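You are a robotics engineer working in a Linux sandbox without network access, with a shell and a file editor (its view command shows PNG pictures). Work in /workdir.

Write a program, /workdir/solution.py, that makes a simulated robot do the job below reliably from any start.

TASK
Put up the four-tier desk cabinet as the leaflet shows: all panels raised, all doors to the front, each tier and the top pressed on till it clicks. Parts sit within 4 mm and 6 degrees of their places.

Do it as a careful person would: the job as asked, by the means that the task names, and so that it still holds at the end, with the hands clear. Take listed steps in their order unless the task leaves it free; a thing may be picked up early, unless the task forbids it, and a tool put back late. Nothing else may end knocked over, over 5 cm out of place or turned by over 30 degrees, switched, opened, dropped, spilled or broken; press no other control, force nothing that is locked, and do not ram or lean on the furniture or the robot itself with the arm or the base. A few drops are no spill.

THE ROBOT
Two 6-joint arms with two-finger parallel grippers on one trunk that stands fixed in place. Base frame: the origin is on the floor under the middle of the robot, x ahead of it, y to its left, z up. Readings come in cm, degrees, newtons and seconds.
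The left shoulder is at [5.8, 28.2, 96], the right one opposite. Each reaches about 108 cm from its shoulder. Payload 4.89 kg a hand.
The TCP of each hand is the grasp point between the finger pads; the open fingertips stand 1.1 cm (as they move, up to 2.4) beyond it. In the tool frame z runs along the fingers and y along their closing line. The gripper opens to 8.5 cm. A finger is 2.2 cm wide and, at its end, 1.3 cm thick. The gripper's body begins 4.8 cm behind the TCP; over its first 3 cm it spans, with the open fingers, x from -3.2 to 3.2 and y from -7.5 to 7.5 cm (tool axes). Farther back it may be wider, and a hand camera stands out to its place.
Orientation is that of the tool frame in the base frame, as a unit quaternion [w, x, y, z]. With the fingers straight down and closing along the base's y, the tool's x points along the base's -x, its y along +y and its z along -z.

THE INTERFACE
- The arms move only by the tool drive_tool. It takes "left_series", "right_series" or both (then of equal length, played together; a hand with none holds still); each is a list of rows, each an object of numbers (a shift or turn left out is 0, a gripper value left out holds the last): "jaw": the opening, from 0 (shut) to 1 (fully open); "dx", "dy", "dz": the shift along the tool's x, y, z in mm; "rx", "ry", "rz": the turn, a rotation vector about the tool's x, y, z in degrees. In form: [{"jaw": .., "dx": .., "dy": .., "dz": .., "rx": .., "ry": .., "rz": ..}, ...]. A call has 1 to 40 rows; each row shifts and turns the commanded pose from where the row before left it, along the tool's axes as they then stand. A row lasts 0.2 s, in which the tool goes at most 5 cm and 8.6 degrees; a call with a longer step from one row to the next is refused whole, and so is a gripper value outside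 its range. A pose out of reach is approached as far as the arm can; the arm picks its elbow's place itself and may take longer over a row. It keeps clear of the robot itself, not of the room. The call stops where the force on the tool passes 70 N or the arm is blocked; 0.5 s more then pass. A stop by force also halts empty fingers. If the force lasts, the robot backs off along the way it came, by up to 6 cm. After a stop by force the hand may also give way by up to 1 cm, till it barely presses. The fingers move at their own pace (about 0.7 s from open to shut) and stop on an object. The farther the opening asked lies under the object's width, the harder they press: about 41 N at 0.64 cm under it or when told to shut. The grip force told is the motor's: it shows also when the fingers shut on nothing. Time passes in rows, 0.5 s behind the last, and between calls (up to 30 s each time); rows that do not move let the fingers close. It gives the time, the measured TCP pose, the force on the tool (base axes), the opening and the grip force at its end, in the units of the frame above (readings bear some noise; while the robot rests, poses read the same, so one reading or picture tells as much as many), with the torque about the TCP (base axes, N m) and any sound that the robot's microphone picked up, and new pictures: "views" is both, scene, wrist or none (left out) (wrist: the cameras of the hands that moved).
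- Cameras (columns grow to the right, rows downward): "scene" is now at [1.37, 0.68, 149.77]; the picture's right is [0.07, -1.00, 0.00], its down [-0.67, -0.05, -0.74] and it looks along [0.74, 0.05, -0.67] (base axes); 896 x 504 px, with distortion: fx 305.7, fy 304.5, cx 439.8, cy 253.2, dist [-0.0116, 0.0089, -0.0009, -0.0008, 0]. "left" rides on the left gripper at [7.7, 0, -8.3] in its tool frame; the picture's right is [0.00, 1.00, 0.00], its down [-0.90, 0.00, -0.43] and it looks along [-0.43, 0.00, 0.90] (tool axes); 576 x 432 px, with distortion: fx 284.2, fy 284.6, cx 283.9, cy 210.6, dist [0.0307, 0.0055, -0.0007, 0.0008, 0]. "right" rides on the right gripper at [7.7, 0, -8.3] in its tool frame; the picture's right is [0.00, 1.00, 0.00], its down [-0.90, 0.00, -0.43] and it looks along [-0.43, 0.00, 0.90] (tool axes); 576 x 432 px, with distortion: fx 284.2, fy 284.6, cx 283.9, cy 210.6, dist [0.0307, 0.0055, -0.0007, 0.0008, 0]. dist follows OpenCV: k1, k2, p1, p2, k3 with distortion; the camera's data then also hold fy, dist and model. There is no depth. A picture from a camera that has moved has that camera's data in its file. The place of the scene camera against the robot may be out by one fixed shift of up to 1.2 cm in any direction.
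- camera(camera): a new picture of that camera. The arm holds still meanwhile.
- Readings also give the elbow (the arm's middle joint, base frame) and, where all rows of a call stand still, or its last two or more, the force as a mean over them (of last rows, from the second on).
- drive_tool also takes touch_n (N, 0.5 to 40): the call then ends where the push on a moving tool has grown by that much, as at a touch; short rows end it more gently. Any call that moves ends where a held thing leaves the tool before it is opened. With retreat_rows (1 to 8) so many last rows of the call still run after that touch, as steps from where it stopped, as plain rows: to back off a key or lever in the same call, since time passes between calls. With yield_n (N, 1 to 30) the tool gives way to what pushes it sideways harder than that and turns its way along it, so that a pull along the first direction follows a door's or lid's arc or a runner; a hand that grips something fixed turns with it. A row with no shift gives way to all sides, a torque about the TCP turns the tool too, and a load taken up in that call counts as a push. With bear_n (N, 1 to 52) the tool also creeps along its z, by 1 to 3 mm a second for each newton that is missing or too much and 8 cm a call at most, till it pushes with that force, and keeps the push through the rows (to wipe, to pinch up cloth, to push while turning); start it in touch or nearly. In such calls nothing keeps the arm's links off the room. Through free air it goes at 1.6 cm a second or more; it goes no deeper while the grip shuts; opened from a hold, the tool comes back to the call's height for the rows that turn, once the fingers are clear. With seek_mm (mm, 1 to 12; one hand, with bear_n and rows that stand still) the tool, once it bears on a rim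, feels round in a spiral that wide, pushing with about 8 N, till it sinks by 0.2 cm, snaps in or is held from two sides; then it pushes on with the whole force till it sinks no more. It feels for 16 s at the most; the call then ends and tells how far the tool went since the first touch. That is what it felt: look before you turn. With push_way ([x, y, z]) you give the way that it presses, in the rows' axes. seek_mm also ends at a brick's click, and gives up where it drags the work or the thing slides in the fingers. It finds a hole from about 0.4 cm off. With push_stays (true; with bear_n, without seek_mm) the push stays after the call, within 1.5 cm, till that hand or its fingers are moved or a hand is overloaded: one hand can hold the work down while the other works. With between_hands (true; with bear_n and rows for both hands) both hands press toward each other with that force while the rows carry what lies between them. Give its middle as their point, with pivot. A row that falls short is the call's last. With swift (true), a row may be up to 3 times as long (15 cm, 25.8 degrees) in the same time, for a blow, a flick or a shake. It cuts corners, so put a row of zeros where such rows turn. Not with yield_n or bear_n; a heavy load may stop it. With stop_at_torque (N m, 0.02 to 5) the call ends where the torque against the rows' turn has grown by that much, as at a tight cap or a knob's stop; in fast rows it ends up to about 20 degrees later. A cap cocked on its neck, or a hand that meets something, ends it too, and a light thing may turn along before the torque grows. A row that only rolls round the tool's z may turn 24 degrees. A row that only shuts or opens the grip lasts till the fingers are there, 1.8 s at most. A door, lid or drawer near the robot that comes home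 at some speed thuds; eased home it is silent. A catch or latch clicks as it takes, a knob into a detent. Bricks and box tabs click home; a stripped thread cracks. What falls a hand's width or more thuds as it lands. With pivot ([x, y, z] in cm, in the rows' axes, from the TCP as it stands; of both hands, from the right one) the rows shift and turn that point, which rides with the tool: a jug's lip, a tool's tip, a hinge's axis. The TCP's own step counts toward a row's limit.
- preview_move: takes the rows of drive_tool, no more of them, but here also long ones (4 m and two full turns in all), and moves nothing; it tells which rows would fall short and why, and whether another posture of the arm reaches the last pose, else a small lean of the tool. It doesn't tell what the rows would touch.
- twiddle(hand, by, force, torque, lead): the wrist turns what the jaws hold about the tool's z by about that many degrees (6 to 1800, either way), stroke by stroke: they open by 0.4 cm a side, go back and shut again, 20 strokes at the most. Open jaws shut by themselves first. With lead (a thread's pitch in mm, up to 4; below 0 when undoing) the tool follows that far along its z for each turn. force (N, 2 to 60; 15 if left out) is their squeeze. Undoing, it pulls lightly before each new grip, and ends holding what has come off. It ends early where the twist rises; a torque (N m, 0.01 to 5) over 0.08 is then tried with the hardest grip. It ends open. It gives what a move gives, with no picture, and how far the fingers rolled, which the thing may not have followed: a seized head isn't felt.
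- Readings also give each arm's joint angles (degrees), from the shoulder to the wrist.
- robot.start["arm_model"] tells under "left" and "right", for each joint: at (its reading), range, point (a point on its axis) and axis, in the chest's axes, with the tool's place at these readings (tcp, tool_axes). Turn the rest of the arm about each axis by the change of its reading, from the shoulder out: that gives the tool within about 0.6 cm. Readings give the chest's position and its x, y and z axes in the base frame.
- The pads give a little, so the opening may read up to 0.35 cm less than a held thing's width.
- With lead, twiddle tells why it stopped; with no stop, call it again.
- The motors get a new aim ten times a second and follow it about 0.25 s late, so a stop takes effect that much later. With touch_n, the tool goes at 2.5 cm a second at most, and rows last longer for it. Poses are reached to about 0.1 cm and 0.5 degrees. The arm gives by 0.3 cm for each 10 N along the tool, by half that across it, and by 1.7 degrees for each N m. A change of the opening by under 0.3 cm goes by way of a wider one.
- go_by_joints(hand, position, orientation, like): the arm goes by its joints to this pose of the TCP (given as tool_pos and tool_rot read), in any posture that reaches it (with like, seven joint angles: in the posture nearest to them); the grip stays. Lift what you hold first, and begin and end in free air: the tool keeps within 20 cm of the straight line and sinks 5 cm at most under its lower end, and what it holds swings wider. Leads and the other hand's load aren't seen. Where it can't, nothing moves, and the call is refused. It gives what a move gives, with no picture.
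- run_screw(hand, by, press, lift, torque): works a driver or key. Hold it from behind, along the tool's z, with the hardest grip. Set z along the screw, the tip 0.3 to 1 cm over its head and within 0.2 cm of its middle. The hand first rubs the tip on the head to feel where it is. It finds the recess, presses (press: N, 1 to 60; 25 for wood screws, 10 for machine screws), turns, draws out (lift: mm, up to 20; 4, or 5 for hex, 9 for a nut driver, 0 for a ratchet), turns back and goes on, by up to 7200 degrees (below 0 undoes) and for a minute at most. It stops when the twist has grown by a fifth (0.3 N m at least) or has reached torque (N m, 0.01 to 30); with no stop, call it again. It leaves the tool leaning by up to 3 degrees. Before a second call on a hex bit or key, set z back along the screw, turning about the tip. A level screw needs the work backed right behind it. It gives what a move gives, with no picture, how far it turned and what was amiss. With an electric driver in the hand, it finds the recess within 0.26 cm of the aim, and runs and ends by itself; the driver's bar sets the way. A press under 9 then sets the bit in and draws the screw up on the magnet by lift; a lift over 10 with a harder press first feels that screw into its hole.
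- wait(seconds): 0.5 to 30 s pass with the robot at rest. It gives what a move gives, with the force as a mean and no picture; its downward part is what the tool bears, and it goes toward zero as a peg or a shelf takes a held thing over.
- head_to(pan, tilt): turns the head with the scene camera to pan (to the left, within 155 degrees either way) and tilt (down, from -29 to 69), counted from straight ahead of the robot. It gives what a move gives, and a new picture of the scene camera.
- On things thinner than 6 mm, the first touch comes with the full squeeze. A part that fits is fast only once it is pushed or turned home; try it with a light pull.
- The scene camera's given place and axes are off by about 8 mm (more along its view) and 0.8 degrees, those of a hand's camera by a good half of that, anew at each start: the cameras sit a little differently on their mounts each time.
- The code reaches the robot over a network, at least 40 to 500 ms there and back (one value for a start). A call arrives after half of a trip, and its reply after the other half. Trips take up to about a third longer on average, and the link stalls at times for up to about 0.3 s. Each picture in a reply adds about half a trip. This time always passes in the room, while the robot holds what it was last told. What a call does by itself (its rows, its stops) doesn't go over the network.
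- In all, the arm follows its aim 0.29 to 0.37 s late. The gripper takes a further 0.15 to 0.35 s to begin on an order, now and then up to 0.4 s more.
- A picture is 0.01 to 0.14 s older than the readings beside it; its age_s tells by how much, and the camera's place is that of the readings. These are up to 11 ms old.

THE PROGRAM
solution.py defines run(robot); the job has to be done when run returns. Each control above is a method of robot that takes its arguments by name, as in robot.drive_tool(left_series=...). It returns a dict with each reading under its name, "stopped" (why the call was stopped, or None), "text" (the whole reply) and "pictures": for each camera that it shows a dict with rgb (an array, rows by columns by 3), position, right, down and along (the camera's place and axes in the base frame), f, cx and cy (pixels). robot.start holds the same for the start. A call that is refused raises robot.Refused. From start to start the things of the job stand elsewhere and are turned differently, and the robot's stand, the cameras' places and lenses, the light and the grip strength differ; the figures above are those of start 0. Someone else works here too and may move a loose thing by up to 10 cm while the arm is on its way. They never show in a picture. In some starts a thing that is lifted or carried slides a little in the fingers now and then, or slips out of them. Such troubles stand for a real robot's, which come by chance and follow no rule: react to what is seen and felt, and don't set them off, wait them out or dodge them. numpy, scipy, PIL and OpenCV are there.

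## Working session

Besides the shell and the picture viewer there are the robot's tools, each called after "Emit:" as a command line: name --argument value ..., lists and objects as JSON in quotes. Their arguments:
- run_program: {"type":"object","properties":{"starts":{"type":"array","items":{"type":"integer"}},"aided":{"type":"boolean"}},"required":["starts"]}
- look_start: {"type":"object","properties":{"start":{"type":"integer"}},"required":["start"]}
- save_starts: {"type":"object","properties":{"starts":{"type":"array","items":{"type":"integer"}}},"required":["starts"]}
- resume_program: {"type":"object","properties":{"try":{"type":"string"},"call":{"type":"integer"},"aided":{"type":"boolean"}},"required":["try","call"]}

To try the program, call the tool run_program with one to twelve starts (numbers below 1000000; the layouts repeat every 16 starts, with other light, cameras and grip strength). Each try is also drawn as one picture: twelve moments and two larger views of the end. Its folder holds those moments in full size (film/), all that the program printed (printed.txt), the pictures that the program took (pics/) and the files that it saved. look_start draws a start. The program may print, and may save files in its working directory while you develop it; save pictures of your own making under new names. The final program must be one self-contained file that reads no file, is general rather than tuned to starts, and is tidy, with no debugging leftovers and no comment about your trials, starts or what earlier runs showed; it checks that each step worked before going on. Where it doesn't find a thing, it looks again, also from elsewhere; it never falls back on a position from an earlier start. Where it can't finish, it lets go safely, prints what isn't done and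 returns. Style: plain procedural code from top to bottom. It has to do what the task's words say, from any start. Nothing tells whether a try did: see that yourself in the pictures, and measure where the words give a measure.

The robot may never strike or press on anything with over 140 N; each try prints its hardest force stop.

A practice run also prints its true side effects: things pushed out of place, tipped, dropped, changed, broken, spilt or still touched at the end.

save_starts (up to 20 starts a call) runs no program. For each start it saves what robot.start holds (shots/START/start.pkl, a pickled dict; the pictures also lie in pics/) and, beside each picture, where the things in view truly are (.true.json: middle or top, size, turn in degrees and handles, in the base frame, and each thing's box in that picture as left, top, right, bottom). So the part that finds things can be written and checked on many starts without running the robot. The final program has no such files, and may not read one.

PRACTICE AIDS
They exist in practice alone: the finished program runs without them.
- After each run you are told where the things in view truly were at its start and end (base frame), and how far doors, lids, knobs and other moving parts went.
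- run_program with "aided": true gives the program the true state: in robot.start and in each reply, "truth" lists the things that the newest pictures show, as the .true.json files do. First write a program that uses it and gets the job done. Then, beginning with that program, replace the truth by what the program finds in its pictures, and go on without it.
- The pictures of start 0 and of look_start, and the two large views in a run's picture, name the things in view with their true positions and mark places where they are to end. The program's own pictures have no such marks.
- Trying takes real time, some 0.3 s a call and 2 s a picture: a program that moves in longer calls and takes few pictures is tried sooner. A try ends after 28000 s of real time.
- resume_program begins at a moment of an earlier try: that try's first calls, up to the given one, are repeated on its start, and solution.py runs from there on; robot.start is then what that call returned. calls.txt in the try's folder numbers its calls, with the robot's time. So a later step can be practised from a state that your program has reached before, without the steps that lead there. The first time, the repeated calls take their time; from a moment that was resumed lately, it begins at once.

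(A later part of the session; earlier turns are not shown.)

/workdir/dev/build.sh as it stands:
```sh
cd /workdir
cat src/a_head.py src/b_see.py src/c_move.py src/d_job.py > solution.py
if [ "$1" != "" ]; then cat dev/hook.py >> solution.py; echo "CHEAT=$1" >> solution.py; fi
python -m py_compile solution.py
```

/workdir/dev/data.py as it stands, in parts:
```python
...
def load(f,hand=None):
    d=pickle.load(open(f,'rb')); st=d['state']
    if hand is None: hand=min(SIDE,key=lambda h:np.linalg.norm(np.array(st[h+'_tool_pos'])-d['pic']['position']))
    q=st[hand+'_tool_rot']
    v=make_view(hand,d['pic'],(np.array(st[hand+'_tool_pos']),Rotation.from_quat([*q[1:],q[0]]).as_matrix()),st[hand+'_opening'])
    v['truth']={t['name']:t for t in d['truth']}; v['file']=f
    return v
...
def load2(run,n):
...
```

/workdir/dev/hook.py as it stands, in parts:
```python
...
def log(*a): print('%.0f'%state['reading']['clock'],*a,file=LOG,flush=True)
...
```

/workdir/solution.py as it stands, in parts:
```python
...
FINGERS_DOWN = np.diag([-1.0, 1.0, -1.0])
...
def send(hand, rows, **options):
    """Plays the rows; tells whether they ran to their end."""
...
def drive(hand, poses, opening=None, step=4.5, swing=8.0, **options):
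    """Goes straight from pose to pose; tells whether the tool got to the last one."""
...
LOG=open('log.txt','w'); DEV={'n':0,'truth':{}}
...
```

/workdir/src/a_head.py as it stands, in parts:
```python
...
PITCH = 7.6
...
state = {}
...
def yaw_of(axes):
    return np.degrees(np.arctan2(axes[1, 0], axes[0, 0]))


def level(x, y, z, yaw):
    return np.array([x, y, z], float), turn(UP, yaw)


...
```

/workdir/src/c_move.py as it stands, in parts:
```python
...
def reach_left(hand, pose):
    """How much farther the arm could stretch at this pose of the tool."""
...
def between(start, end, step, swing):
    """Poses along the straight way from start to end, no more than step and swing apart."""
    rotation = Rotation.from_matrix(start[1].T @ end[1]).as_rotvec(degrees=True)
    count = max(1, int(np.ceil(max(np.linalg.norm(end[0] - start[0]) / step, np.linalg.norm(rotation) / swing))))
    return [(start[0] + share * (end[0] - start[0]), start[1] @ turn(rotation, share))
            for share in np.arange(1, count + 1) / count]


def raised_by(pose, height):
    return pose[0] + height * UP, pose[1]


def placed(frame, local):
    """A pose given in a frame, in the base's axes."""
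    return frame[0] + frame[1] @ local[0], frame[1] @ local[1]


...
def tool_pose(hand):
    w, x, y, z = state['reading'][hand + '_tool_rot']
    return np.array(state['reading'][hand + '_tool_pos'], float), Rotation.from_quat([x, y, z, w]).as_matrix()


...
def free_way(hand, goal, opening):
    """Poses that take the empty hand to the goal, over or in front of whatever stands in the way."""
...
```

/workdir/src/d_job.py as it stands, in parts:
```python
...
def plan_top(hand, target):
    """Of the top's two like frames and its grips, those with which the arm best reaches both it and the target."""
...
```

```bash
cd /workdir; python dev/summ.py 018 | cut -c1-200 | awk '!/take False/ || c++<8'; grep -n "stack top" runs/018_start8/log.txt; awk '/stack top/{f=1} f' runs/018_start8/log.txt | head -30 | cut -c1-260
```

```text
    393 HELD #179 blue 0.79 [-0.16  0.02 -0.29] [ 0.21  2.31 -0.09] expected [72.01 31.13 85.51  0.09] true [71.8, 31.0, 86.4] -90.0 2
    396 HELD #181 blue 0.74 [-0.12 -0.01 -0.3 ] [ 0.16  2.28 -0.09] expected [76.52 -0.62 85.17 -0.23] true [76.3, -0.7, 86.1] -90.0 2
    419  -> seat False
    419 set_down left blue [ -3.24   9.45   6.25 180.  ] [72.09 30.46 73.98  0.  ] [76.35 -0.45 81.58 -0.33]
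018_start10 {'survey': 1, 'SEE': 40, 'raise_panel': 17, 'slide': 5, 'take': 26, 'put_on': 5, 'seat': 5, 'press_floor': 3} min share 0.74 max err [0.09 0.16 0.02 0.34] Fmax 8 ['864 END 4 73']
018_start11 {'survey': 1, 'SEE': 36, 'raise_panel': 16, 'slide': 5, 'take': 25, 'put_on': 4, 'seat': 4, 'press_floor': 3} min share 0.70 max err [0.12 0.14 0.   0.61] Fmax 7 ['753 END 4 74']
    174    #75 l 1  [77.35 22.12 81.65] F [-0.3, 0.0, 0.1] op 3.83 heard: thud
    189 SEE #83 white [68.77 22.2  73.98 -0.57] 0.57 UU?f err [-1.8  -0.   -0.02  0.35] [90, 90, 0, 0, 0, 0]
    204 SEE #92 white [68.72 22.17 73.98 -0.63] 0.51 UUUf err [-1.85 -0.03 -0.02  0.28] [90, 90, 0, 0, 0, 0]
    207 SEE #94 white [68.41 22.17 73.98 -0.5 ] 0.74 UU?U err [-2.16 -0.03 -0.02  0.42] [90, 90, 0, 0, 0, 0]
    209 SEE #96 white [68.67 22.18 73.98 -0.57] 0.62 UU?f err [-1.9  -0.02 -0.02  0.34] [90, 90, 0, 0, 0, 0]
    224 SEE #105 white [68.7  22.19 73.98 -0.54] 0.51 UUUf err [-1.86 -0.01 -0.02  0.38] [90, 90, 0, 0, 0, 0]
    227 SEE #107 white [68.44 22.16 73.98 -0.51] 0.75 UU?U err [-2.13 -0.04 -0.02  0.41] [90, 90, 0, 0, 0, 0]
    230 SEE #109 white [68.68 22.2  73.98 -0.6 ] 0.51 UUUf err [-1.89  0.   -0.02  0.31] [90, 90, 0, 0, 0, 0]
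018_start13 {'survey': 1, 'SEE': 45, 'raise_panel': 19, 'slide': 5, 'take': 26, 'put_on': 4, 'seat': 4, 'press_floor': 3} min share 0.51 max err [2.16 0.12 0.02 0.56] Fmax 9 ['859 END 4 73']
    560 SEE #266 pink [98.89 23.25 73.99 -5.45] 0.65 ffff err [ 0.22  0.02 -0.01 -0.26] [0, 0, 0, 0, 0, 0]
    748 HELD #355 top 0.63 [ 0.24 -0.02 -0.01] [-0.16  0.49  0.1 ] expected [ 98.02 -20.76  73.99   0.96] true [98.1, -20.8, 75.4] -89.0 0
    756 HELD #359 top 0.47 [-0.13  0.01  0.01] [ 0.13  2.47 -0.07] expected [ 78.09   6.88 108.33   0.05] true [77.9, 6.9, 109.7] -90.0 0
018_start14 {'survey': 1, 'SEE': 36, 'raise_panel': 16, 'slide': 5, 'take': 25, 'put_on': 4, 'seat': 4, 'press_floor': 3} min share 0.65 max err [0.22 0.1  0.01 0.52] Fmax 7 ['771 END 4 73']
    216 SEE #96 white [70.07 20.35 74.   -0.26] 0.75 UUUU err [-0.23 -0.05  0.   -0.26] [90, 90, 90, 90, 0, 0]
018_start15 {'survey': 1, 'SEE': 36, 'raise_panel': 16, 'slide': 5, 'take': 25, 'put_on': 4, 'seat': 4, 'press_floor': 3} min share 0.71 max err [0.23 0.07 0.   0.38] Fmax 4 ['792 END 4 74']
    789 HELD #355 top 0.61 [ 0.23 -0.02  0.01] [0.33 0.38 0.04] expected [ 99.72 -16.87  73.98  -0.76] true [99.7, -16.9, 75.4] -91.0 0
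    794 HELD #357 top 0.39 [-0.02  0.02 -0.04] [-0.31  2.5  -0.07] expected [ 78.18 -28.9  108.23  -0.14] true [78.0, -28.9, 109.6] -90.0 1
    794  -> bring_over False
    794 set_down right top [ -0.37   0.     2.89 180.  ] [ 78.08 -28.71  73.98   0.  ] [ 78.01   0.29 104.38  -0.42]
018_start5 {'survey': 1, 'SEE': 38, 'raise_panel': 16, 'slide': 5, 'take': 26, 'put_on': 5, 'seat': 4, 'press_floor': 3} min share 0.71 max err [0.09 0.06 0.02 0.42] Fmax 4 ['846 END 4 73']
018_start6 {'survey': 1, 'SEE': 36, 'raise_panel': 16, 'slide': 5, 'take': 25, 'put_on': 4, 'seat': 4, 'press_floor': 3} min share 0.76 max err [0.15 0.1  0.   0.36] Fmax 8 ['887 END 4 74']
    165 SEE #69 white [ 75.34 -21.92  73.98  -0.13] 0.83 U?ff err [-0.09 -0.02 -0.02  0.17] [90, 90, 0, 0, 0, 0]
    214 SEE #91 white [ 75.63 -21.95  73.98  -0.05] 0.76 UU?f err [-0.07 -0.02 -0.02 -0.05] [90, 90, 90, 0, 0, 0]
    845    #372 r 14  [ 93.57 -25.88  88.42] F [-0.1, 0.0, -0.6] op 3.36 right hand out of reach, approached as far as the arm can: row 4 (row 4: joint 3 at its end (1 is at the shoulder); short by 0.
    848  -> take False
    857    #377 r 14  [ 93.6  -25.51  89.04] F [0.6, 0.3, 0.2] op 3.45 right hand out of reach, approached as far as the arm can: row 3 (row 3: joint 3 at its end (1 is at the shoulder); short by 0.5 
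    860  -> take False
    870    #382 r 14  [ 93.64 -25.71  88.94] F [0.3, -0.4, -0.1] op 3.4 right hand out of reach, approached as far as the arm can: row 3 (row 3: joint 3 at its end (1 is at the shoulder); short by 0.4
    872  -> take False
    882    #387 r 14  [ 93.45 -25.89  88.59] F [-0.9, 0.2, -0.2] op 3.42 right hand out of reach, approached as far as the arm can: row 4 (row 4: joint 3 at its end (1 is at the shoulder); short by 0.
    885  -> take False
    894    #392 r 14  [ 93.49 -25.98  88.14] F [0.1, 0.5, 0.2] op 3.38 right hand out of reach, approached as far as the arm can: row 4 (row 4: joint 3 at its end (1 is at the shoulder); short by 0.4 
    896  -> take False
    906    #397 r 14  [ 93.57 -25.73  88.71] F [0.5, -0.4, -0.5] op 3.42 right hand out of reach, approached as far as the arm can: row 4 (row 4: joint 3 at its end (1 is at the shoulder); short by 0.
    908  -> take False
    918    #402 r 14  [ 93.49 -25.6   88.41] F [-0.4, -0.1, -0.5] op 3.37 right hand out of reach, approached as far as the arm can: row 4 (row 4: joint 3 at its end (1 is at the shoulder); short by 0
    920  -> take False
    930    #407 r 14  [ 93.72 -25.68  88.98] F [-0.3, 0.5, 0.9] op 3.42 right hand out of reach, approached as far as the arm can: row 3 (row 3: joint 3 at its end (1 is at the shoulder); short by 0.4
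    932  -> take False
    942    #412 r 14  [ 93.64 -25.69  88.63] F [-0.3, 0.3, 0.1] op 3.44 right hand out of reach, approached as far as the arm can: row 4 (row 4: joint 3 at its end (1 is at the shoulder); short by 0.8
    955    #417 r 14  [ 93.57 -25.85  88.57] F [0.0, 0.6, 0.1] op 3.37 right hand out of reach, approached as far as the arm can: row 4 (row 4: joint 3 at its end (1 is at the shoulder); short by 0.8 
    967    #422 r 14  [ 93.52 -25.71  88.44] F [0.5, 0.1, 0.1] op 3.36 right hand out of reach, approached as far as the arm can: row 4 (row 4: joint 3 at its end (1 is at the shoulder); short by 0.7 
    980    #427 r 14  [ 93.6  -25.88  88.86] F [-0.3, -0.3, -0.8] op 3.4 right hand out of reach, approached as far as the arm can: row 3 (row 3: joint 3 at its end (1 is at the shoulder); short by 0.
018_start8 {'survey': 1, 'SEE': 59, 'raise_panel': 18, 'slide': 5, 'take': 36, 'put_on': 3, 'seat': 3, 'press_floor': 3} min share 0.71 max err [0.17 0.07 0.02 0.3 ] Fmax 9 ['986 END 3 73']
461:832 stack top pink
832 stack top pink
832    #367 l 13  [ 51.91  45.96 110.06] F [-0.6, 0.8, -0.3] op 0.0
836    #368 r 12  [ 74.69  -3.44 113.49] F [0.2, -0.4, -0.9] op 8.51
839 SEE #369 pink [77.14 -3.47 96.78  0.33] 0.78 UUUU err [-0.02 -0.04 -0.02  0.03] [90, 90, 90, 90, 0, 0]
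839    #370 r 17  [ 93.23 -25.41  90.58] F [0.4, 0.1, -0.1] op 8.51
845 SEE #371 top [ 95.66 -25.35  73.98   0.28] 0.95  err [-0.04  0.05 -0.02  0.28] [-1, -1, -1, -1, -1, -1]
845 take right [ 95.67 -26.89  77.67  90.28] 1.4 3.4 4
845    #372 r 14  [ 93.57 -25.88  88.42] F [-0.1, 0.0, -0.6] op 3.36 right hand out of reach, approached as far as the arm can: row 4 (row 4: joint 3 at its end (1 is at the shoulder); short by 0.7 c
848  -> take False
848    #373 r 18  [ 74.35  -3.53 113.29] F [-0.4, -0.4, 0.1] op 8.52
852 SEE #374 pink [77.16 -3.47 96.78  0.37] 0.76 UUUU err [-0.01 -0.04 -0.02  0.06] [90, 90, 90, 90, 0, 0]
852    #375 r 17  [ 93.25 -25.2   90.9 ] F [1.3, 0.5, -0.6] op 8.52
857 SEE #376 top [ 95.67 -25.35  73.98   0.13] 0.97  err [-0.03  0.05 -0.02  0.13] [-1, -1, -1, -1, -1, -1]
857 take right [ 95.68 -26.89  77.67  90.13] 1.4 3.4 4
857    #377 r 14  [ 93.6  -25.51  89.04] F [0.6, 0.3, 0.2] op 3.45 right hand out of reach, approached as far as the arm can: row 3 (row 3: joint 3 at its end (1 is at the shoulder); short by 0.5 c
860  -> take False
860    #378 r 18  [ 74.64  -3.68 113.63] F [0.1, 0.2, 1.1] op 8.48
865 SEE #379 pink [77.16 -3.45 96.78  0.38] 0.76 UUUU err [-0.   -0.02 -0.02  0.08] [90, 90, 90, 90, 0, 0]
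865    #380 r 17  [ 93.3  -25.13  90.57] F [-0.2, 0.1, -0.2] op 8.48
870 SEE #381 top [ 95.65 -25.35  73.98   0.19] 0.97  err [-0.05  0.05 -0.02  0.19] [-1, -1, -1, -1, -1, -1]
870 take right [ 95.65 -26.89  77.67  90.19] 1.4 3.4 4
870    #382 r 14  [ 93.64 -25.71  88.94] F [0.3, -0.4, -0.1] op 3.4 right hand out of reach, approached as far as the arm can: row 3 (row 3: joint 3 at its end (1 is at the shoulder); short by 0.4 c
872  -> take False
872    #383 r 18  [ 74.7   -3.42 113.62] F [0.0, 0.6, -0.1] op 8.49
877 SEE #384 pink [77.17 -3.45 96.78  0.36] 0.78 UUUU err [-0.   -0.02 -0.02  0.06] [90, 90, 90, 90, 0, 0]
877    #385 r 17  [ 92.99 -25.67  90.69] F [-0.4, 0.0, 0.8] op 8.49
882 SEE #386 top [ 95.63 -25.35  73.98   0.15] 0.95  err [-0.07  0.05 -0.02  0.15] [-1, -1, -1, -1, -1, -1]
882 take right [ 95.64 -26.9   77.67  90.15] 1.4 3.4 4
882    #387 r 14  [ 93.45 -25.89  88.59] F [-0.9, 0.2, -0.2] op 3.42 right hand out of reach, approached as far as the arm can: row 4 (row 4: joint 3 at its end (1 is at the shoulder); short by 0.7 c
885  -> take False
```

```bash
cd /workdir && grep -n "^37[0-2]\b" runs/018_start8/calls.txt | cut -c1-600; ls runs/018_start8 | grep -v pkl; grep -h "out of reach" runs/01[678]*/log.txt | wc -l;  grep "out of reach" runs/01[678]*/log.txt | grep -v 018_start8 | cut -c1-250; python - <<'E'
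import pickle
d=pickle.load(open('/workdir/runs/018_start8/371.pkl','rb')); print(d['state']['right_joint angles'],d['state']['right_tool_rot'],d['state']['right_tool_pos'])
d=pickle.load(open('/workdir/runs/018_start8/369.pkl','rb')); print(d['state']['right_joint angles'])
E
```

```text
370:370 844.6 s drive_tool
371:371 844.9 s camera
372:372 847.5 s drive_tool
calls.txt
film
film.png
log.txt
pics
printed.txt
solution.py
12
[2.1, 65.6, 0.0, 22.6, 87.9, 90.0, 2.2] [-0.002, 0.001, 1.0, 0.0] [93.23, -25.41, 90.58]
[19.5, 45.3, 0.0, 27.2, 72.6, 90.1, 19.3]
```

```bash
cd /workdir && python - <<'E'
import pickle,glob
f=glob.glob('/workdir/shots/*/start.pkl')[0]
d=pickle.load(open(f,'rb'))
for h in ('left','right'):
    m=d['arm_model'][h]
    print(h,m.keys() if isinstance(m,dict) else m)
    if isinstance(m,dict):
        for k,v in m.items():
            if isinstance(v,list) and isinstance(v[0],dict):
                for j in v: print('  ',j)
            else: print('  ',k,v)
E
```

```text
left dict_keys(['at', 'range', 'point', 'axis', 'slides', 'tcp', 'tool_axes'])
   at [4.91, 9.26, 0.0, 90.23, 99.51, 89.98, 4.92]
   range [[-170.0, 170.0], [-95.0, 112.0], [0.0, 0.0], [2.0, 164.0], [-66.0, 273.0], [-170.0, 170.0], [-175.0, 175.0]]
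   point [[6.0, 42.0, 0.0], [4.82, 28.25, 0.0], [4.82, 28.25, 0.0], [12.76, 40.72, 41.95], [51.28, 37.41, 35.48], [50.19, 24.76, 35.48], [60.16, 23.9, 25.48]]
   axis [[0.0, 0.0, -1.0], [0.0855, 0.9963, 0.0], [0.0, 0.0, 0.0], [0.0855, 0.9963, 0.0], [-0.0855, -0.9963, 0.0], [0.9963, -0.0855, 0.0002], [-0.0002, 0.0003, 1.0]]
   slides [False, False, False, False, False, False, False]
   tcp [60.16, 23.89, 11.28]
   tool_axes [[-1.0, -0.0002, -0.0002], [-0.0002, 1.0, -0.0003], [0.0002, -0.0003, -1.0]]
right dict_keys(['at', 'range', 'point', 'axis', 'slides', 'tcp', 'tool_axes'])
   at [-4.21, 6.08, 0.0, 104.0, 110.08, 90.01, -4.21]
   range [[-170.0, 170.0], [-95.0, 112.0], [0.0, 0.0], [2.0, 164.0], [-66.0, 273.0], [-170.0, 170.0], [-175.0, 175.0]]
   point [[6.0, -42.0, 0.0], [7.01, -28.24, 0.0], [7.01, -28.24, 0.0], [10.54, -41.63, 42.26], [47.26, -44.34, 28.8], [48.19, -31.67, 28.8], [58.16, -32.4, 18.8]]
   axis [[0.0, 0.0, 1.0], [0.0734, 0.9973, 0.0], [0.0, 0.0, 0.0], [0.0734, 0.9973, 0.0], [-0.0734, -0.9973, 0.0], [-0.9973, 0.0734, 0.0], [0.0, -0.0001, -1.0]]
   slides [False, False, False, False, False, False, False]
   tcp [58.16, -32.41, 4.59]
   tool_axes [[-1.0, 0.0, 0.0], [0.0, 1.0, -0.0001], [0.0, -0.0001, -1.0]]
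```

```bash
cd /workdir && cat > dev/all.py <<'E'
exec(open('/workdir/dev/data.py').read()); exec(open('/workdir/src/c_move.py').read()); exec(open('/workdir/src/d_job.py').read())
def restore(run,n):
    v=load2(run,n); state['reading']=pickle.load(open('/workdir/runs/%s/%03d.pkl'%(run,n),'rb'))['state']; return v
def fs(f): return np.array([*f[0],yaw_of(f[1])])
E
cat > dev/t20.py <<'E'
exec(open('/workdir/dev/all.py').read())
v=restore('018_start8',371)
state['frames']['top']=level(95.66,-25.35,73.98,.28)
target=raised_by(state['frames']['pink'],PITCH)
frame,grip,width=plan_top('right',target); print(fs(frame),grip,width)
goal=raised_by(placed(frame,grip),4)
way=free_way('right',goal,8.5); print([fs(w) for w in way])
print(reach_left('right',tool_pose('right')),np.array([reach_left('right',p) for p in between(tool_pose('right'),goal,4.5,8)]))
E
python dev/t20.py; grep -n "reach" -r runs/018_start8/printed.txt | head -3
```

```text
[ 95.66 -25.35  73.98   0.28] [array([ 0.  , -1.54,  3.69]), array([[-0.  ,  1.  , -0.  ],
       [ 0.77,  0.  ,  0.64],
       [ 0.64,  0.  , -0.77]])] 1.4
[array([ 95.67, -26.89,  81.67,  90.28])]
1.5852408460483929 [ 0.77  0.08 -0.45 -0.84 -1.06 -1.13 -1.03 -0.78 -0.36  0.2   0.91  1.74  2.68]
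```

```bash
cd /workdir && awk '$1>=160 && $1<=275' runs/018_start13/log.txt | cut -c1-170 | head -90
```

```text
161 SEE #70 white [69.29 22.08 73.98 -0.42] 0.86 UUff err [-0.14 -0.02 -0.02 -0.12] [90, 90, 0, 0, 0, 0]
161 raise_panel left white back
161 take left [ 71.03  22.07  78.03 179.58] 2.4 4.0 9 1.9
161    #71 l 7  [71.33 22.1  87.11] F [-0.8, 0.4, 0.3] op 4.0
164    #72 l 19 {'touch_n': 6} [70.7  22.02 78.06] F [-0.4, 0.6, -0.4] op 4.0
168    #73 l 1  [70.69 22.02 78.06] F [-1.0, 1.3, -0.7] op 2.42
171  -> take True
171    #74 l 13  [77.36 22.11 81.65] F [0.2, 1.3, 4.4] op 2.42
174    #75 l 1  [77.35 22.12 81.65] F [-0.3, 0.0, 0.1] op 3.83 heard: thud
176    #76 l 3  [76.52 22.01 86.74] F [-0.4, 0.7, -0.6] op 3.83
177    #77 l 5  [70.52 22.29 87.13] F [0.0, 0.2, -0.4] op 0.01
179    #78 l 11 {'touch_n': 6} [70.86 21.99 81.83] F [-0.1, 0.4, -0.3] op 0.01
182    #79 l 10  [74.19 21.94 82.95] F [0.5, -0.6, 0.8] op 0.01
185    #80 l 1  [73.56 21.97 82.86] F [0.0, 0.2, 0.2] op 0.01
186    #81 l 2  [73.36 21.99 87.92] F [-0.1, 0.3, -0.5] op 0.01
187    #82 l 4  [66.96 21.85 90.83] F [-1.2, 0.6, 0.0] op 8.54
189 SEE #83 white [68.77 22.2  73.98 -0.57] 0.57 UU?f err [-1.8  -0.   -0.02  0.35] [90, 90, 0, 0, 0, 0]
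189 raise_panel left white back
189    #84 l 4  [70.82 22.46 88.07] F [-0.1, -0.1, -0.6] op 0.0
191    #85 l 3  [71.89 22.43 88.12] F [0.1, -0.1, -0.4] op 0.0
193    #86 l 5  [70.25 22.11 87.01] F [-0.1, 0.1, -0.3] op 0.0
195    #87 l 11 {'touch_n': 6} [69.99 22.28 81.83] F [0.1, 0.1, 0.0] op 0.0
198    #88 l 10  [73.74 22.19 82.86] F [0.4, -0.6, -0.3] op 0.0
200    #89 l 1  [72.98 22.16 82.96] F [-0.2, 0.4, 0.2] op 0.0
202    #90 l 2  [72.88 22.07 88.23] F [1.2, 0.5, 0.7] op 0.0
203    #91 l 4  [66.53 22.22 90.75] F [-0.1, 0.1, -0.2] op 8.55
204 SEE #92 white [68.72 22.17 73.98 -0.63] 0.51 UUUf err [-1.85 -0.03 -0.02  0.28] [90, 90, 0, 0, 0, 0]
204    #93 l 5  [ 59.92  22.04 106.33] F [-0.2, 0.2, 0.3] op 8.55
207 SEE #94 white [68.41 22.17 73.98 -0.5 ] 0.74 UU?U err [-2.16 -0.03 -0.02  0.42] [90, 90, 0, 0, 0, 0]
207    #95 l 5  [65.9  22.28 90.73] F [-0.5, 0.3, 0.0] op 8.55
209 SEE #96 white [68.67 22.18 73.98 -0.57] 0.62 UU?f err [-1.9  -0.02 -0.02  0.34] [90, 90, 0, 0, 0, 0]
209 raise_panel left white back
209    #97 l 4  [70.92 22.42 87.92] F [1.1, 0.3, 0.0] op 0.02
211    #98 l 3  [71.76 22.36 88.09] F [-0.3, -1.0, 0.3] op 0.02
213    #99 l 5  [69.99 22.15 86.92] F [0.4, 0.1, 0.3] op 0.02
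215    #100 l 11 {'touch_n': 6} [70.23 22.2  82.1 ] F [-0.5, 0.6, 0.4] op 0.02
218    #101 l 10  [73.71 22.17 82.96] F [0.2, 1.0, 0.1] op 0.02
221    #102 l 1  [72.87 22.18 82.97] F [0.3, -0.8, 0.3] op 0.02
222    #103 l 2  [72.88 21.91 87.9 ] F [0.4, 0.3, 0.3] op 0.02
223    #104 l 4  [66.32 22.12 90.7 ] F [-0.4, 0.1, 0.4] op 8.55
224 SEE #105 white [68.7  22.19 73.98 -0.54] 0.51 UUUf err [-1.86 -0.01 -0.02  0.38] [90, 90, 0, 0, 0, 0]
224    #106 l 5  [ 59.91  22.29 106.72] F [-0.5, 0.9, -0.8] op 8.55
227 SEE #107 white [68.44 22.16 73.98 -0.51] 0.75 UU?U err [-2.13 -0.04 -0.02  0.41] [90, 90, 0, 0, 0, 0]
227    #108 l 5  [65.92 22.26 90.59] F [0.3, 0.1, -1.7] op 8.55
230 SEE #109 white [68.68 22.2  73.98 -0.6 ] 0.51 UUUf err [-1.89  0.   -0.02  0.31] [90, 90, 0, 0, 0, 0]
230    #110 l 6  [ 61.05  27.42 106.46] F [-0.1, -0.4, 1.2] op 8.55
232 SEE #111 white [70.37 22.2  73.98 -0.63] 0.94 UUff err [-0.2   0.   -0.02  0.28] [90, 90, 0, 0, 0, 0]
232    #112 l 6  [68.19 21.93 90.55] F [-0.4, 1.3, -0.7] op 8.55
235 SEE #113 white [70.43 22.17 73.98 -0.65] 0.87 UUff err [-0.14 -0.03 -0.02  0.26] [90, 90, 0, 0, 0, 0]
235 raise_panel left white back
235 take left [ 72.16  22.15  78.03 179.35] 2.4 4.0 9 1.9
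235    #114 l 7  [72.16 22.38 87.13] F [-0.1, 0.0, 1.0] op 3.96
238    #115 l 19 {'touch_n': 6} [72.3  22.1  77.94] F [0.0, -0.8, 0.7] op 3.96
243    #116 l 1  [72.3  22.09 77.95] F [0.0, 0.0, 0.2] op 2.4
245  -> take True
245    #117 l 13  [78.22 22.14 81.51] F [0.4, -0.1, -1.4] op 2.4
248    #118 l 1  [78.22 22.15 81.49] F [-0.4, 0.7, 0.3] op 3.83
250    #119 l 3  [77.49 22.26 87.08] F [0.5, 0.3, 0.4] op 3.83
251    #120 l 5  [71.76 22.04 86.94] F [-0.1, -0.1, 0.0] op 0.03
253    #121 l 11 {'touch_n': 6} [71.85 22.2  81.83] F [-0.3, 0.1, 0.2] op 0.03
256    #122 l 10  [75.38 22.04 82.98] F [-0.1, -0.1, 0.7] op 0.03
259    #123 l 1  [74.67 22.16 83.03] F [-0.9, -0.1, -0.7] op 0.03
260    #124 l 2  [74.6  22.23 87.89] F [0.4, 0.7, 0.1] op 0.03
261    #125 l 4  [68.29 22.3  90.71] F [0.0, -0.1, -0.4] op 8.52
262 SEE #126 white [70.61 22.23 73.98 -0.76] 0.82 UUUf err [-0.09 -0.01 -0.02 -0.16] [90, 90, 90, 0, 0, 0]
262 raise_panel left white front
262 take left [ 67.58  22.27  78.3  179.24] 1.6 3.2 9 1.1
262    #127 l 4  [67.46 22.27 87.57] F [0.2, 0.0, -0.1] op 3.18
264    #128 l 19 {'touch_n': 6} [67.51 22.14 78.09] F [0.5, -0.2, 0.0] op 3.18
269    #129 l 1  [67.44 22.13 78.11] F [-0.9, -0.2, 0.7] op 1.61
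271  -> take True
271    #130 l 13  [62.05 22.39 80.35] F [0.7, -0.8, -1.6] op 1.61
274    #131 l 1  [62.06 22.39 80.36] F [0.6, -0.4, -0.1] op 2.98
275    #132 l 2  [62.04 22.19 86.78] F [0.3, -0.3, 0.4] op 2.98
```

```bash
cd /workdir && cat > dev/t21.py <<'E'
import re,glob,numpy as np
np.set_printoptions(precision=2,suppress=True,linewidth=200)
R=[]
for f in sorted(glob.glob('/workdir/runs/01[678]*/log.txt')):
    L=open(f).read().split('\n')
    for i,l in enumerate(L):
        m=re.match(r'\d+ take (\w+) \[(.*?)\] ([\d.]+) ([\d.]+) (\d+)',l)
        if not m: continue
        g=np.array(m[2].split(),float)[:3]; h=float(m[5])
        for j in range(i+1,i+5):
            if 'touch_n' in L[j]:
                if 'stopped' in L[j]: break
                p=lambda s:np.array(re.search(r'\[(.*?)\]',s)[1].split(),float)
                R.append([*(p(L[j-1])-g-[0,0,h]),*(p(L[j])-g),float(m[3])]); break
R=np.array(R); print(len(R)); print('mean',R.mean(0),'std',R.std(0),'max',np.abs(R).max(0))
for k in range(3): print(k,np.corrcoef(R[:,k],R[:,k+3])[0,1].round(2),np.polyfit(R[:,k],R[:,k+3],1))
for w in np.unique(R[:,6]): r=R[R[:,6]==w]; print(w,len(r),r.mean(0)[:6],r.std(0)[:6])
E
python dev/t21.py
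```

```text
411
mean [ 0.    0.    0.03  0.01 -0.   -0.02  1.75] std [0.12 0.11 0.11 0.11 0.1  0.11 1.08] max [0.43 0.42 0.44 0.39 0.35 0.44 8.  ]
0 -0.38 [-0.37  0.01]
1 -0.3 [-0.27  0.  ]
2 -0.34 [-0.34 -0.01]
0.42 22 [ 0.05  0.02  0.05  0.05 -0.02 -0.05] [0.11 0.13 0.15 0.11 0.15 0.13]
0.44 32 [-0.02 -0.01  0.04  0.02 -0.01 -0.05] [0.16 0.1  0.14 0.15 0.11 0.12]
0.47 80 [ 0.01  0.02  0.03  0.02 -0.01 -0.01] [0.14 0.14 0.12 0.13 0.13 0.13]
1.3499999999999999 10 [ 0.04 -0.05  0.06 -0.    0.05 -0.02] [0.14 0.11 0.09 0.11 0.08 0.09]
1.4 8 [-0.02  0.09 -0.02 -0.04 -0.02 -0.01] [0.14 0.1  0.17 0.06 0.09 0.09]
1.6 64 [-0.04 -0.01  0.02  0.02 -0.01 -0.05] [0.09 0.1  0.09 0.1  0.11 0.1 ]
2.4 65 [ 0.01  0.    0.02  0.02 -0.    0.  ] [0.07 0.08 0.07 0.1  0.08 0.09]
2.8 128 [ 0.01 -0.    0.03 -0.    0.01 -0.01] [0.1  0.12 0.11 0.09 0.08 0.09]
8.0 2 [ 0.05 -0.04  0.02  0.03  0.09  0.08] [0.06 0.03 0.02 0.04 0.07 0.08]
```

```bash
cd /workdir && sh dev/build.sh False && cat >> solution.py <<'E'

def run(robot):
    state.update(robot=robot,reading=robot.start,clicks=0,frames={},raised={},desk=74.)
    rng=np.random.default_rng(0); hand='left'
    drive(hand,[(np.array([70.,25,95]),FINGERS_DOWN)])
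    print(state['reading']['text'],file=LOG)
    cmd=tool_pose(hand); out=[]
    for k in range(150):
        size=[8,0.2,0.2,0.1,2,0.3][k%6]
        d=rng.normal(size=3); d*=size/np.linalg.norm(d)
        if size>1 and (cmd[0]-[70,25,95])@d>0: d=-d
        n=int(np.ceil(size/4.5)); sh=10*d@FINGERS_DOWN/n
        before=tool_pose(hand)[0]
        send(hand,[dict(dx=sh[0],dy=sh[1],dz=sh[2])]*n)
        cmd=(cmd[0]+d,cmd[1]); out.append([size,*d,*(tool_pose(hand)[0]-cmd[0]),*(tool_pose(hand)[0]-before-d),*Rotation.from_matrix(FINGERS_DOWN.T@tool_pose(hand)[1]).as_rotvec(degrees=True)])
    np.save('noise.npy',out)
E
```

```text
(no output)
```

Emit:
run_program --starts '[13]' --aided true

```text
start 13: the program ran to its end; ended at 162 s after 151 calls; force stops 0; side effects: none; picture: runs/019_start13/film.png
truly, at the start (base frame, cm): white desk tier middle [78.0, 0.4, 75.2], turned -105.0 degrees; blue desk tier middle [71.3, 25.4, 75.2], turned -90.0 degrees; green desk tier middle [72.0, -23.7, 75.2], turned -95.0 degrees; pink desk tier middle [92.7, 27.4, 75.2], turned -111.0 degrees; desk cabinet top middle [92.2, -25.2, 75.3], turned -77.0 degrees; blue desk tier left side panel middle [71.3, 31.7, 75.8], turned to -0.0 degrees (shut 0.0, open 90.0); blue desk tier left door middle [67.6, 29.5, 75.3], turned to -0.0 degrees (shut 0.0, open 95.0); blue desk tier door frame middle [67.2, 25.4, 75.2], turned to -0.0 degrees (shut 0.0, open 90.0); blue desk tier back panel middle [75.1, 25.4, 75.2], turned to -0.0 degrees (shut 0.0, open 90.0); blue desk tier right door middle [67.6, 21.4, 75.3], turned to -0.0 degrees (shut 0.0, open 95.0); blue desk tier right side panel middle [71.3, 19.2, 75.8], turned to -0.0 degrees (shut 0.0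, open 90.0); green desk tier right door middle [68.0, -27.4, 75.3], turned to -0.0 degrees (shut 0.0, open 95.0); pink desk tier door frame middle [88.8, 28.8, 75.2], turned to -0.0 degrees (shut 0.0, open 90.0); green desk tier door frame middle [67.9, -23.4, 75.2], turned to -0.0 degrees (shut 0.0, open 90.0); pink desk tier left door middle [90.7, 32.4, 75.3], turned to -0.0 degrees (shut 0.0, open 95.0); green desk tier right side panel middle [71.5, -29.9, 75.8], turned to -0.0 degrees (shut 0.0, open 90.0)
truly, at the end (base frame, cm): white desk tier middle [78.0, 0.4, 75.2], turned -105.0 degrees; blue desk tier middle [71.3, 25.4, 75.2], turned -90.0 degrees; green desk tier middle [72.0, -23.7, 75.2], turned -95.0 degrees; pink desk tier middle [92.7, 27.4, 75.2], turned -111.0 degrees; desk cabinet top middle [92.2, -25.2, 75.3], turned -77.0 degrees; blue desk tier left side panel middle [71.3, 31.7, 75.8], turned to -0.0 degrees (shut 0.0, open 90.0); blue desk tier door frame middle [67.2, 25.4, 75.2], turned to -0.0 degrees (shut 0.0, open 90.0); blue desk tier left door middle [67.6, 29.5, 75.3], turned to -0.0 degrees (shut 0.0, open 95.0); blue desk tier back panel middle [75.1, 25.4, 75.2], turned to -0.0 degrees (shut 0.0, open 90.0); blue desk tier right side panel middle [71.3, 19.2, 75.8], turned to -0.0 degrees (shut 0.0, open 90.0); blue desk tier right door middle [67.6, 21.4, 75.3], turned to -0.0 degrees (shut 0.0, open 95.0); green desk tier right door middle [68.0, -27.4, 75.3], turned to -0.0 degrees (shut 0.0, open 95.0); pink desk tier right door middle [87.8, 24.9, 75.3], turned to -0.0 degrees (shut 0.0, open 95.0); green desk tier door frame middle [67.9, -23.4, 75.2], turned to -0.0 degrees (shut 0.0, open 90.0); green desk tier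 right side panel middle [71.5, -29.9, 75.8], turned to -0.0 degrees (shut 0.0, open 90.0); pink desk tier door frame middle [88.8, 28.8, 75.2], turned to -0.0 degrees (shut 0.0, open 90.0)
truly, parts that move: blue desk tier left side panel turns from 0 (shut) to 90 (open) degrees: -0 at the start, -0 to -0 on the way, -0 at the end; blue desk tier left door turns from 0 (shut) to 95 (open) degrees: -0 at the start, -0 to -0 on the way, -0 at the end; blue desk tier door frame turns from 0 (shut) to 90 (open) degrees: -0 at the start, -0 to -0 on the way, -0 at the end; blue desk tier back panel turns from 0 (shut) to 90 (open) degrees: -0 at the start, -0 to -0 on the way, -0 at the end; blue desk tier right door turns from 0 (shut) to 95 (open) degrees: -0 at the start, -0 to -0 on the way, -0 at the end; blue desk tier right side panel turns from 0 (shut) to 90 (open) degrees: -0 at the start, -0 to -0 on the way, -0 at the end; green desk tier right door turns from 0 (shut) to 95 (open) degrees: -0 at the start, -0 to -0 on the way, -0 at the end; pink desk tier door frame turns from 0 (shut) to 90 (open) degrees: -0 at the start, -0 to -0 on the way, -0 at the end
```

```bash
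cd /workdir && cut -c1-200 runs/019_start13/log.txt | head -30; python - <<'E'
import numpy as np
np.set_printoptions(precision=2,suppress=True,linewidth=200)
a=np.load('/workdir/runs/019_start13/noise.npy')
print(a[:26]); print('cum std',a[:,4:7].std(0), a[:50,4:7].mean(0),a[-50:,4:7].mean(0))
for k in range(6): r=a[k::6]; print(r[0,0],'step err',r[:,7:10].std(0),'cum',r[:,4:7].std(0))
E
```

```text
clock: 1.4
left_tool_pos: [69.74, 24.96, 94.83]
left_tool_rot: [0.0, 0.0, 1.0, 0.001]
left_wrist_force: [-0.7, -0.7, 1.3]
left_moment: [0.02, 0.01, -0.02]
left_opening: 8.54
left_finger_force: 0.0
left_joint angles: [3.3, 25.8, 0.0, 87.0, 112.9, 90.1, 3.3]
left_elbow: [24.35, 39.87, 134.56]
right_tool_pos: [60.32, -27.01, 104.53]
right_tool_rot: [0.0, 0.0, 1.0, 0.0]
right_wrist_force: [-0.3, -0.5, 0.7]
right_moment: [-0.02, -0.02, -0.03]
right_opening: 8.5
right_finger_force: 0.0
right_joint angles: [1.7, 9.0, 0.0, 94.6, 103.6, 90.0, 1.7]
right_elbow: [12.58, -41.28, 137.89]
left joints allow a turn about the tool's z of: [170.0, -170.0]
chest position: [0.01, -0.0, 95.99]
chest axes: [[1.0, -0.0001, 0.0], [0.0001, 1.0, 0.0], [0.0, 0.0, 1.0]]
head pan, tilt: [1.4, 44.0]
[[ 8.    1.51 -1.59  7.69 -0.28  0.13  0.29 -0.28  0.13  0.29  0.    0.    0.  ]
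 [ 0.2   0.03 -0.16  0.11 -0.18  0.2   0.22  0.1   0.07 -0.07  0.    0.    0.  ]
 [ 0.2   0.15  0.11 -0.08 -0.05  0.19  0.28  0.13 -0.01  0.06  0.    0.    0.  ]
 [ 0.1  -0.09 -0.04  0.   -0.05  0.13  0.28 -0.   -0.07  0.01  0.    0.    0.  ]
 [ 2.   -1.76 -0.17 -0.94  0.21  0.14  0.26  0.26  0.02 -0.02  0.   -0.11  0.  ]
 [ 0.3  -0.23 -0.17 -0.1   0.15  0.04  0.27 -0.05 -0.1   0.01  0.    0.    0.  ]
 [ 8.    2.92  7.39 -0.91 -0.02 -0.08  0.06 -0.17 -0.12 -0.21  0.11  0.    0.  ]
 [ 0.2   0.18 -0.09  0.05  0.05 -0.07  0.08  0.06  0.02  0.01  0.    0.    0.  ]
 [ 0.2   0.15  0.02 -0.13  0.09  0.05  0.13  0.04  0.11  0.05  0.    0.    0.  ]
 [ 0.1  -0.09 -0.04  0.02  0.16 -0.03  0.08  0.08 -0.08 -0.04  0.    0.    0.  ]
 [ 2.   -1.94 -0.4  -0.31  0.14  0.06  0.15 -0.02  0.09  0.07  0.   -0.11  0.  ]
 [ 0.3   0.24  0.09  0.16  0.13 -0.03  0.11 -0.01 -0.09 -0.04  0.    0.    0.  ]
 [ 8.    5.08  1.01 -6.09  0.17 -0.04  0.2   0.04 -0.01  0.08  0.    0.11  0.  ]
 [ 0.2   0.12 -0.1   0.12  0.26 -0.01  0.15  0.09  0.03 -0.05  0.    0.    0.  ]
 [ 0.2   0.17  0.1   0.03  0.31  0.    0.22  0.05  0.01  0.08  0.    0.    0.  ]
 [ 0.1  -0.01  0.06  0.08  0.3   0.04  0.12 -0.01  0.04 -0.1   0.    0.    0.  ]
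 [ 2.   -1.6  -1.16 -0.32  0.28  0.19  0.3  -0.01  0.14  0.18  0.   -0.11  0.  ]
 [ 0.3  -0.26 -0.    0.14  0.16  0.18  0.21 -0.13 -0.01 -0.09  0.    0.    0.  ]
 [ 8.   -7.29  2.23  2.43  0.24  0.02  0.04  0.09 -0.16 -0.16  0.11 -0.23  0.  ]
 [ 0.2   0.09 -0.16 -0.09  0.19  0.02  0.07 -0.05  0.01  0.03  0.    0.    0.  ]
 [ 0.2  -0.04 -0.11  0.16  0.25  0.08  0.02  0.06  0.06 -0.05  0.    0.    0.  ]
 [ 0.1  -0.08  0.05 -0.04  0.2   0.05  0.08 -0.05 -0.03  0.06  0.    0.    0.  ]
 [ 2.   -1.47 -1.22 -0.59  0.23  0.07 -0.05  0.03  0.02 -0.13  0.    0.    0.  ]
 [ 0.3  -0.29  0.01  0.09  0.23  0.07  0.05  0.01 -0.01  0.1   0.    0.    0.  ]
 [ 8.    3.7  -2.28  6.72  0.19  0.29  0.23 -0.04  0.23  0.18  0.    0.    0.  ]
 [ 0.2  -0.15 -0.08  0.11  0.22  0.28  0.19  0.03 -0.01 -0.04  0.    0.    0.  ]]
cum std [0.12 0.1  0.1 ] [0.16 0.07 0.16] [0.16 0.1  0.2 ]
8.0 step err [0.17 0.15 0.15] cum [0.18 0.15 0.14]
0.2 step err [0.06 0.06 0.07] cum [0.15 0.12 0.1 ]
0.2 step err [0.08 0.06 0.05] cum [0.1  0.08 0.08]
0.1 step err [0.05 0.05 0.05] cum [0.09 0.08 0.07]
2.0 step err [0.09 0.1  0.1 ] cum [0.09 0.1  0.1 ]
0.3 step err [0.05 0.06 0.06] cum [0.08 0.08 0.08]
```

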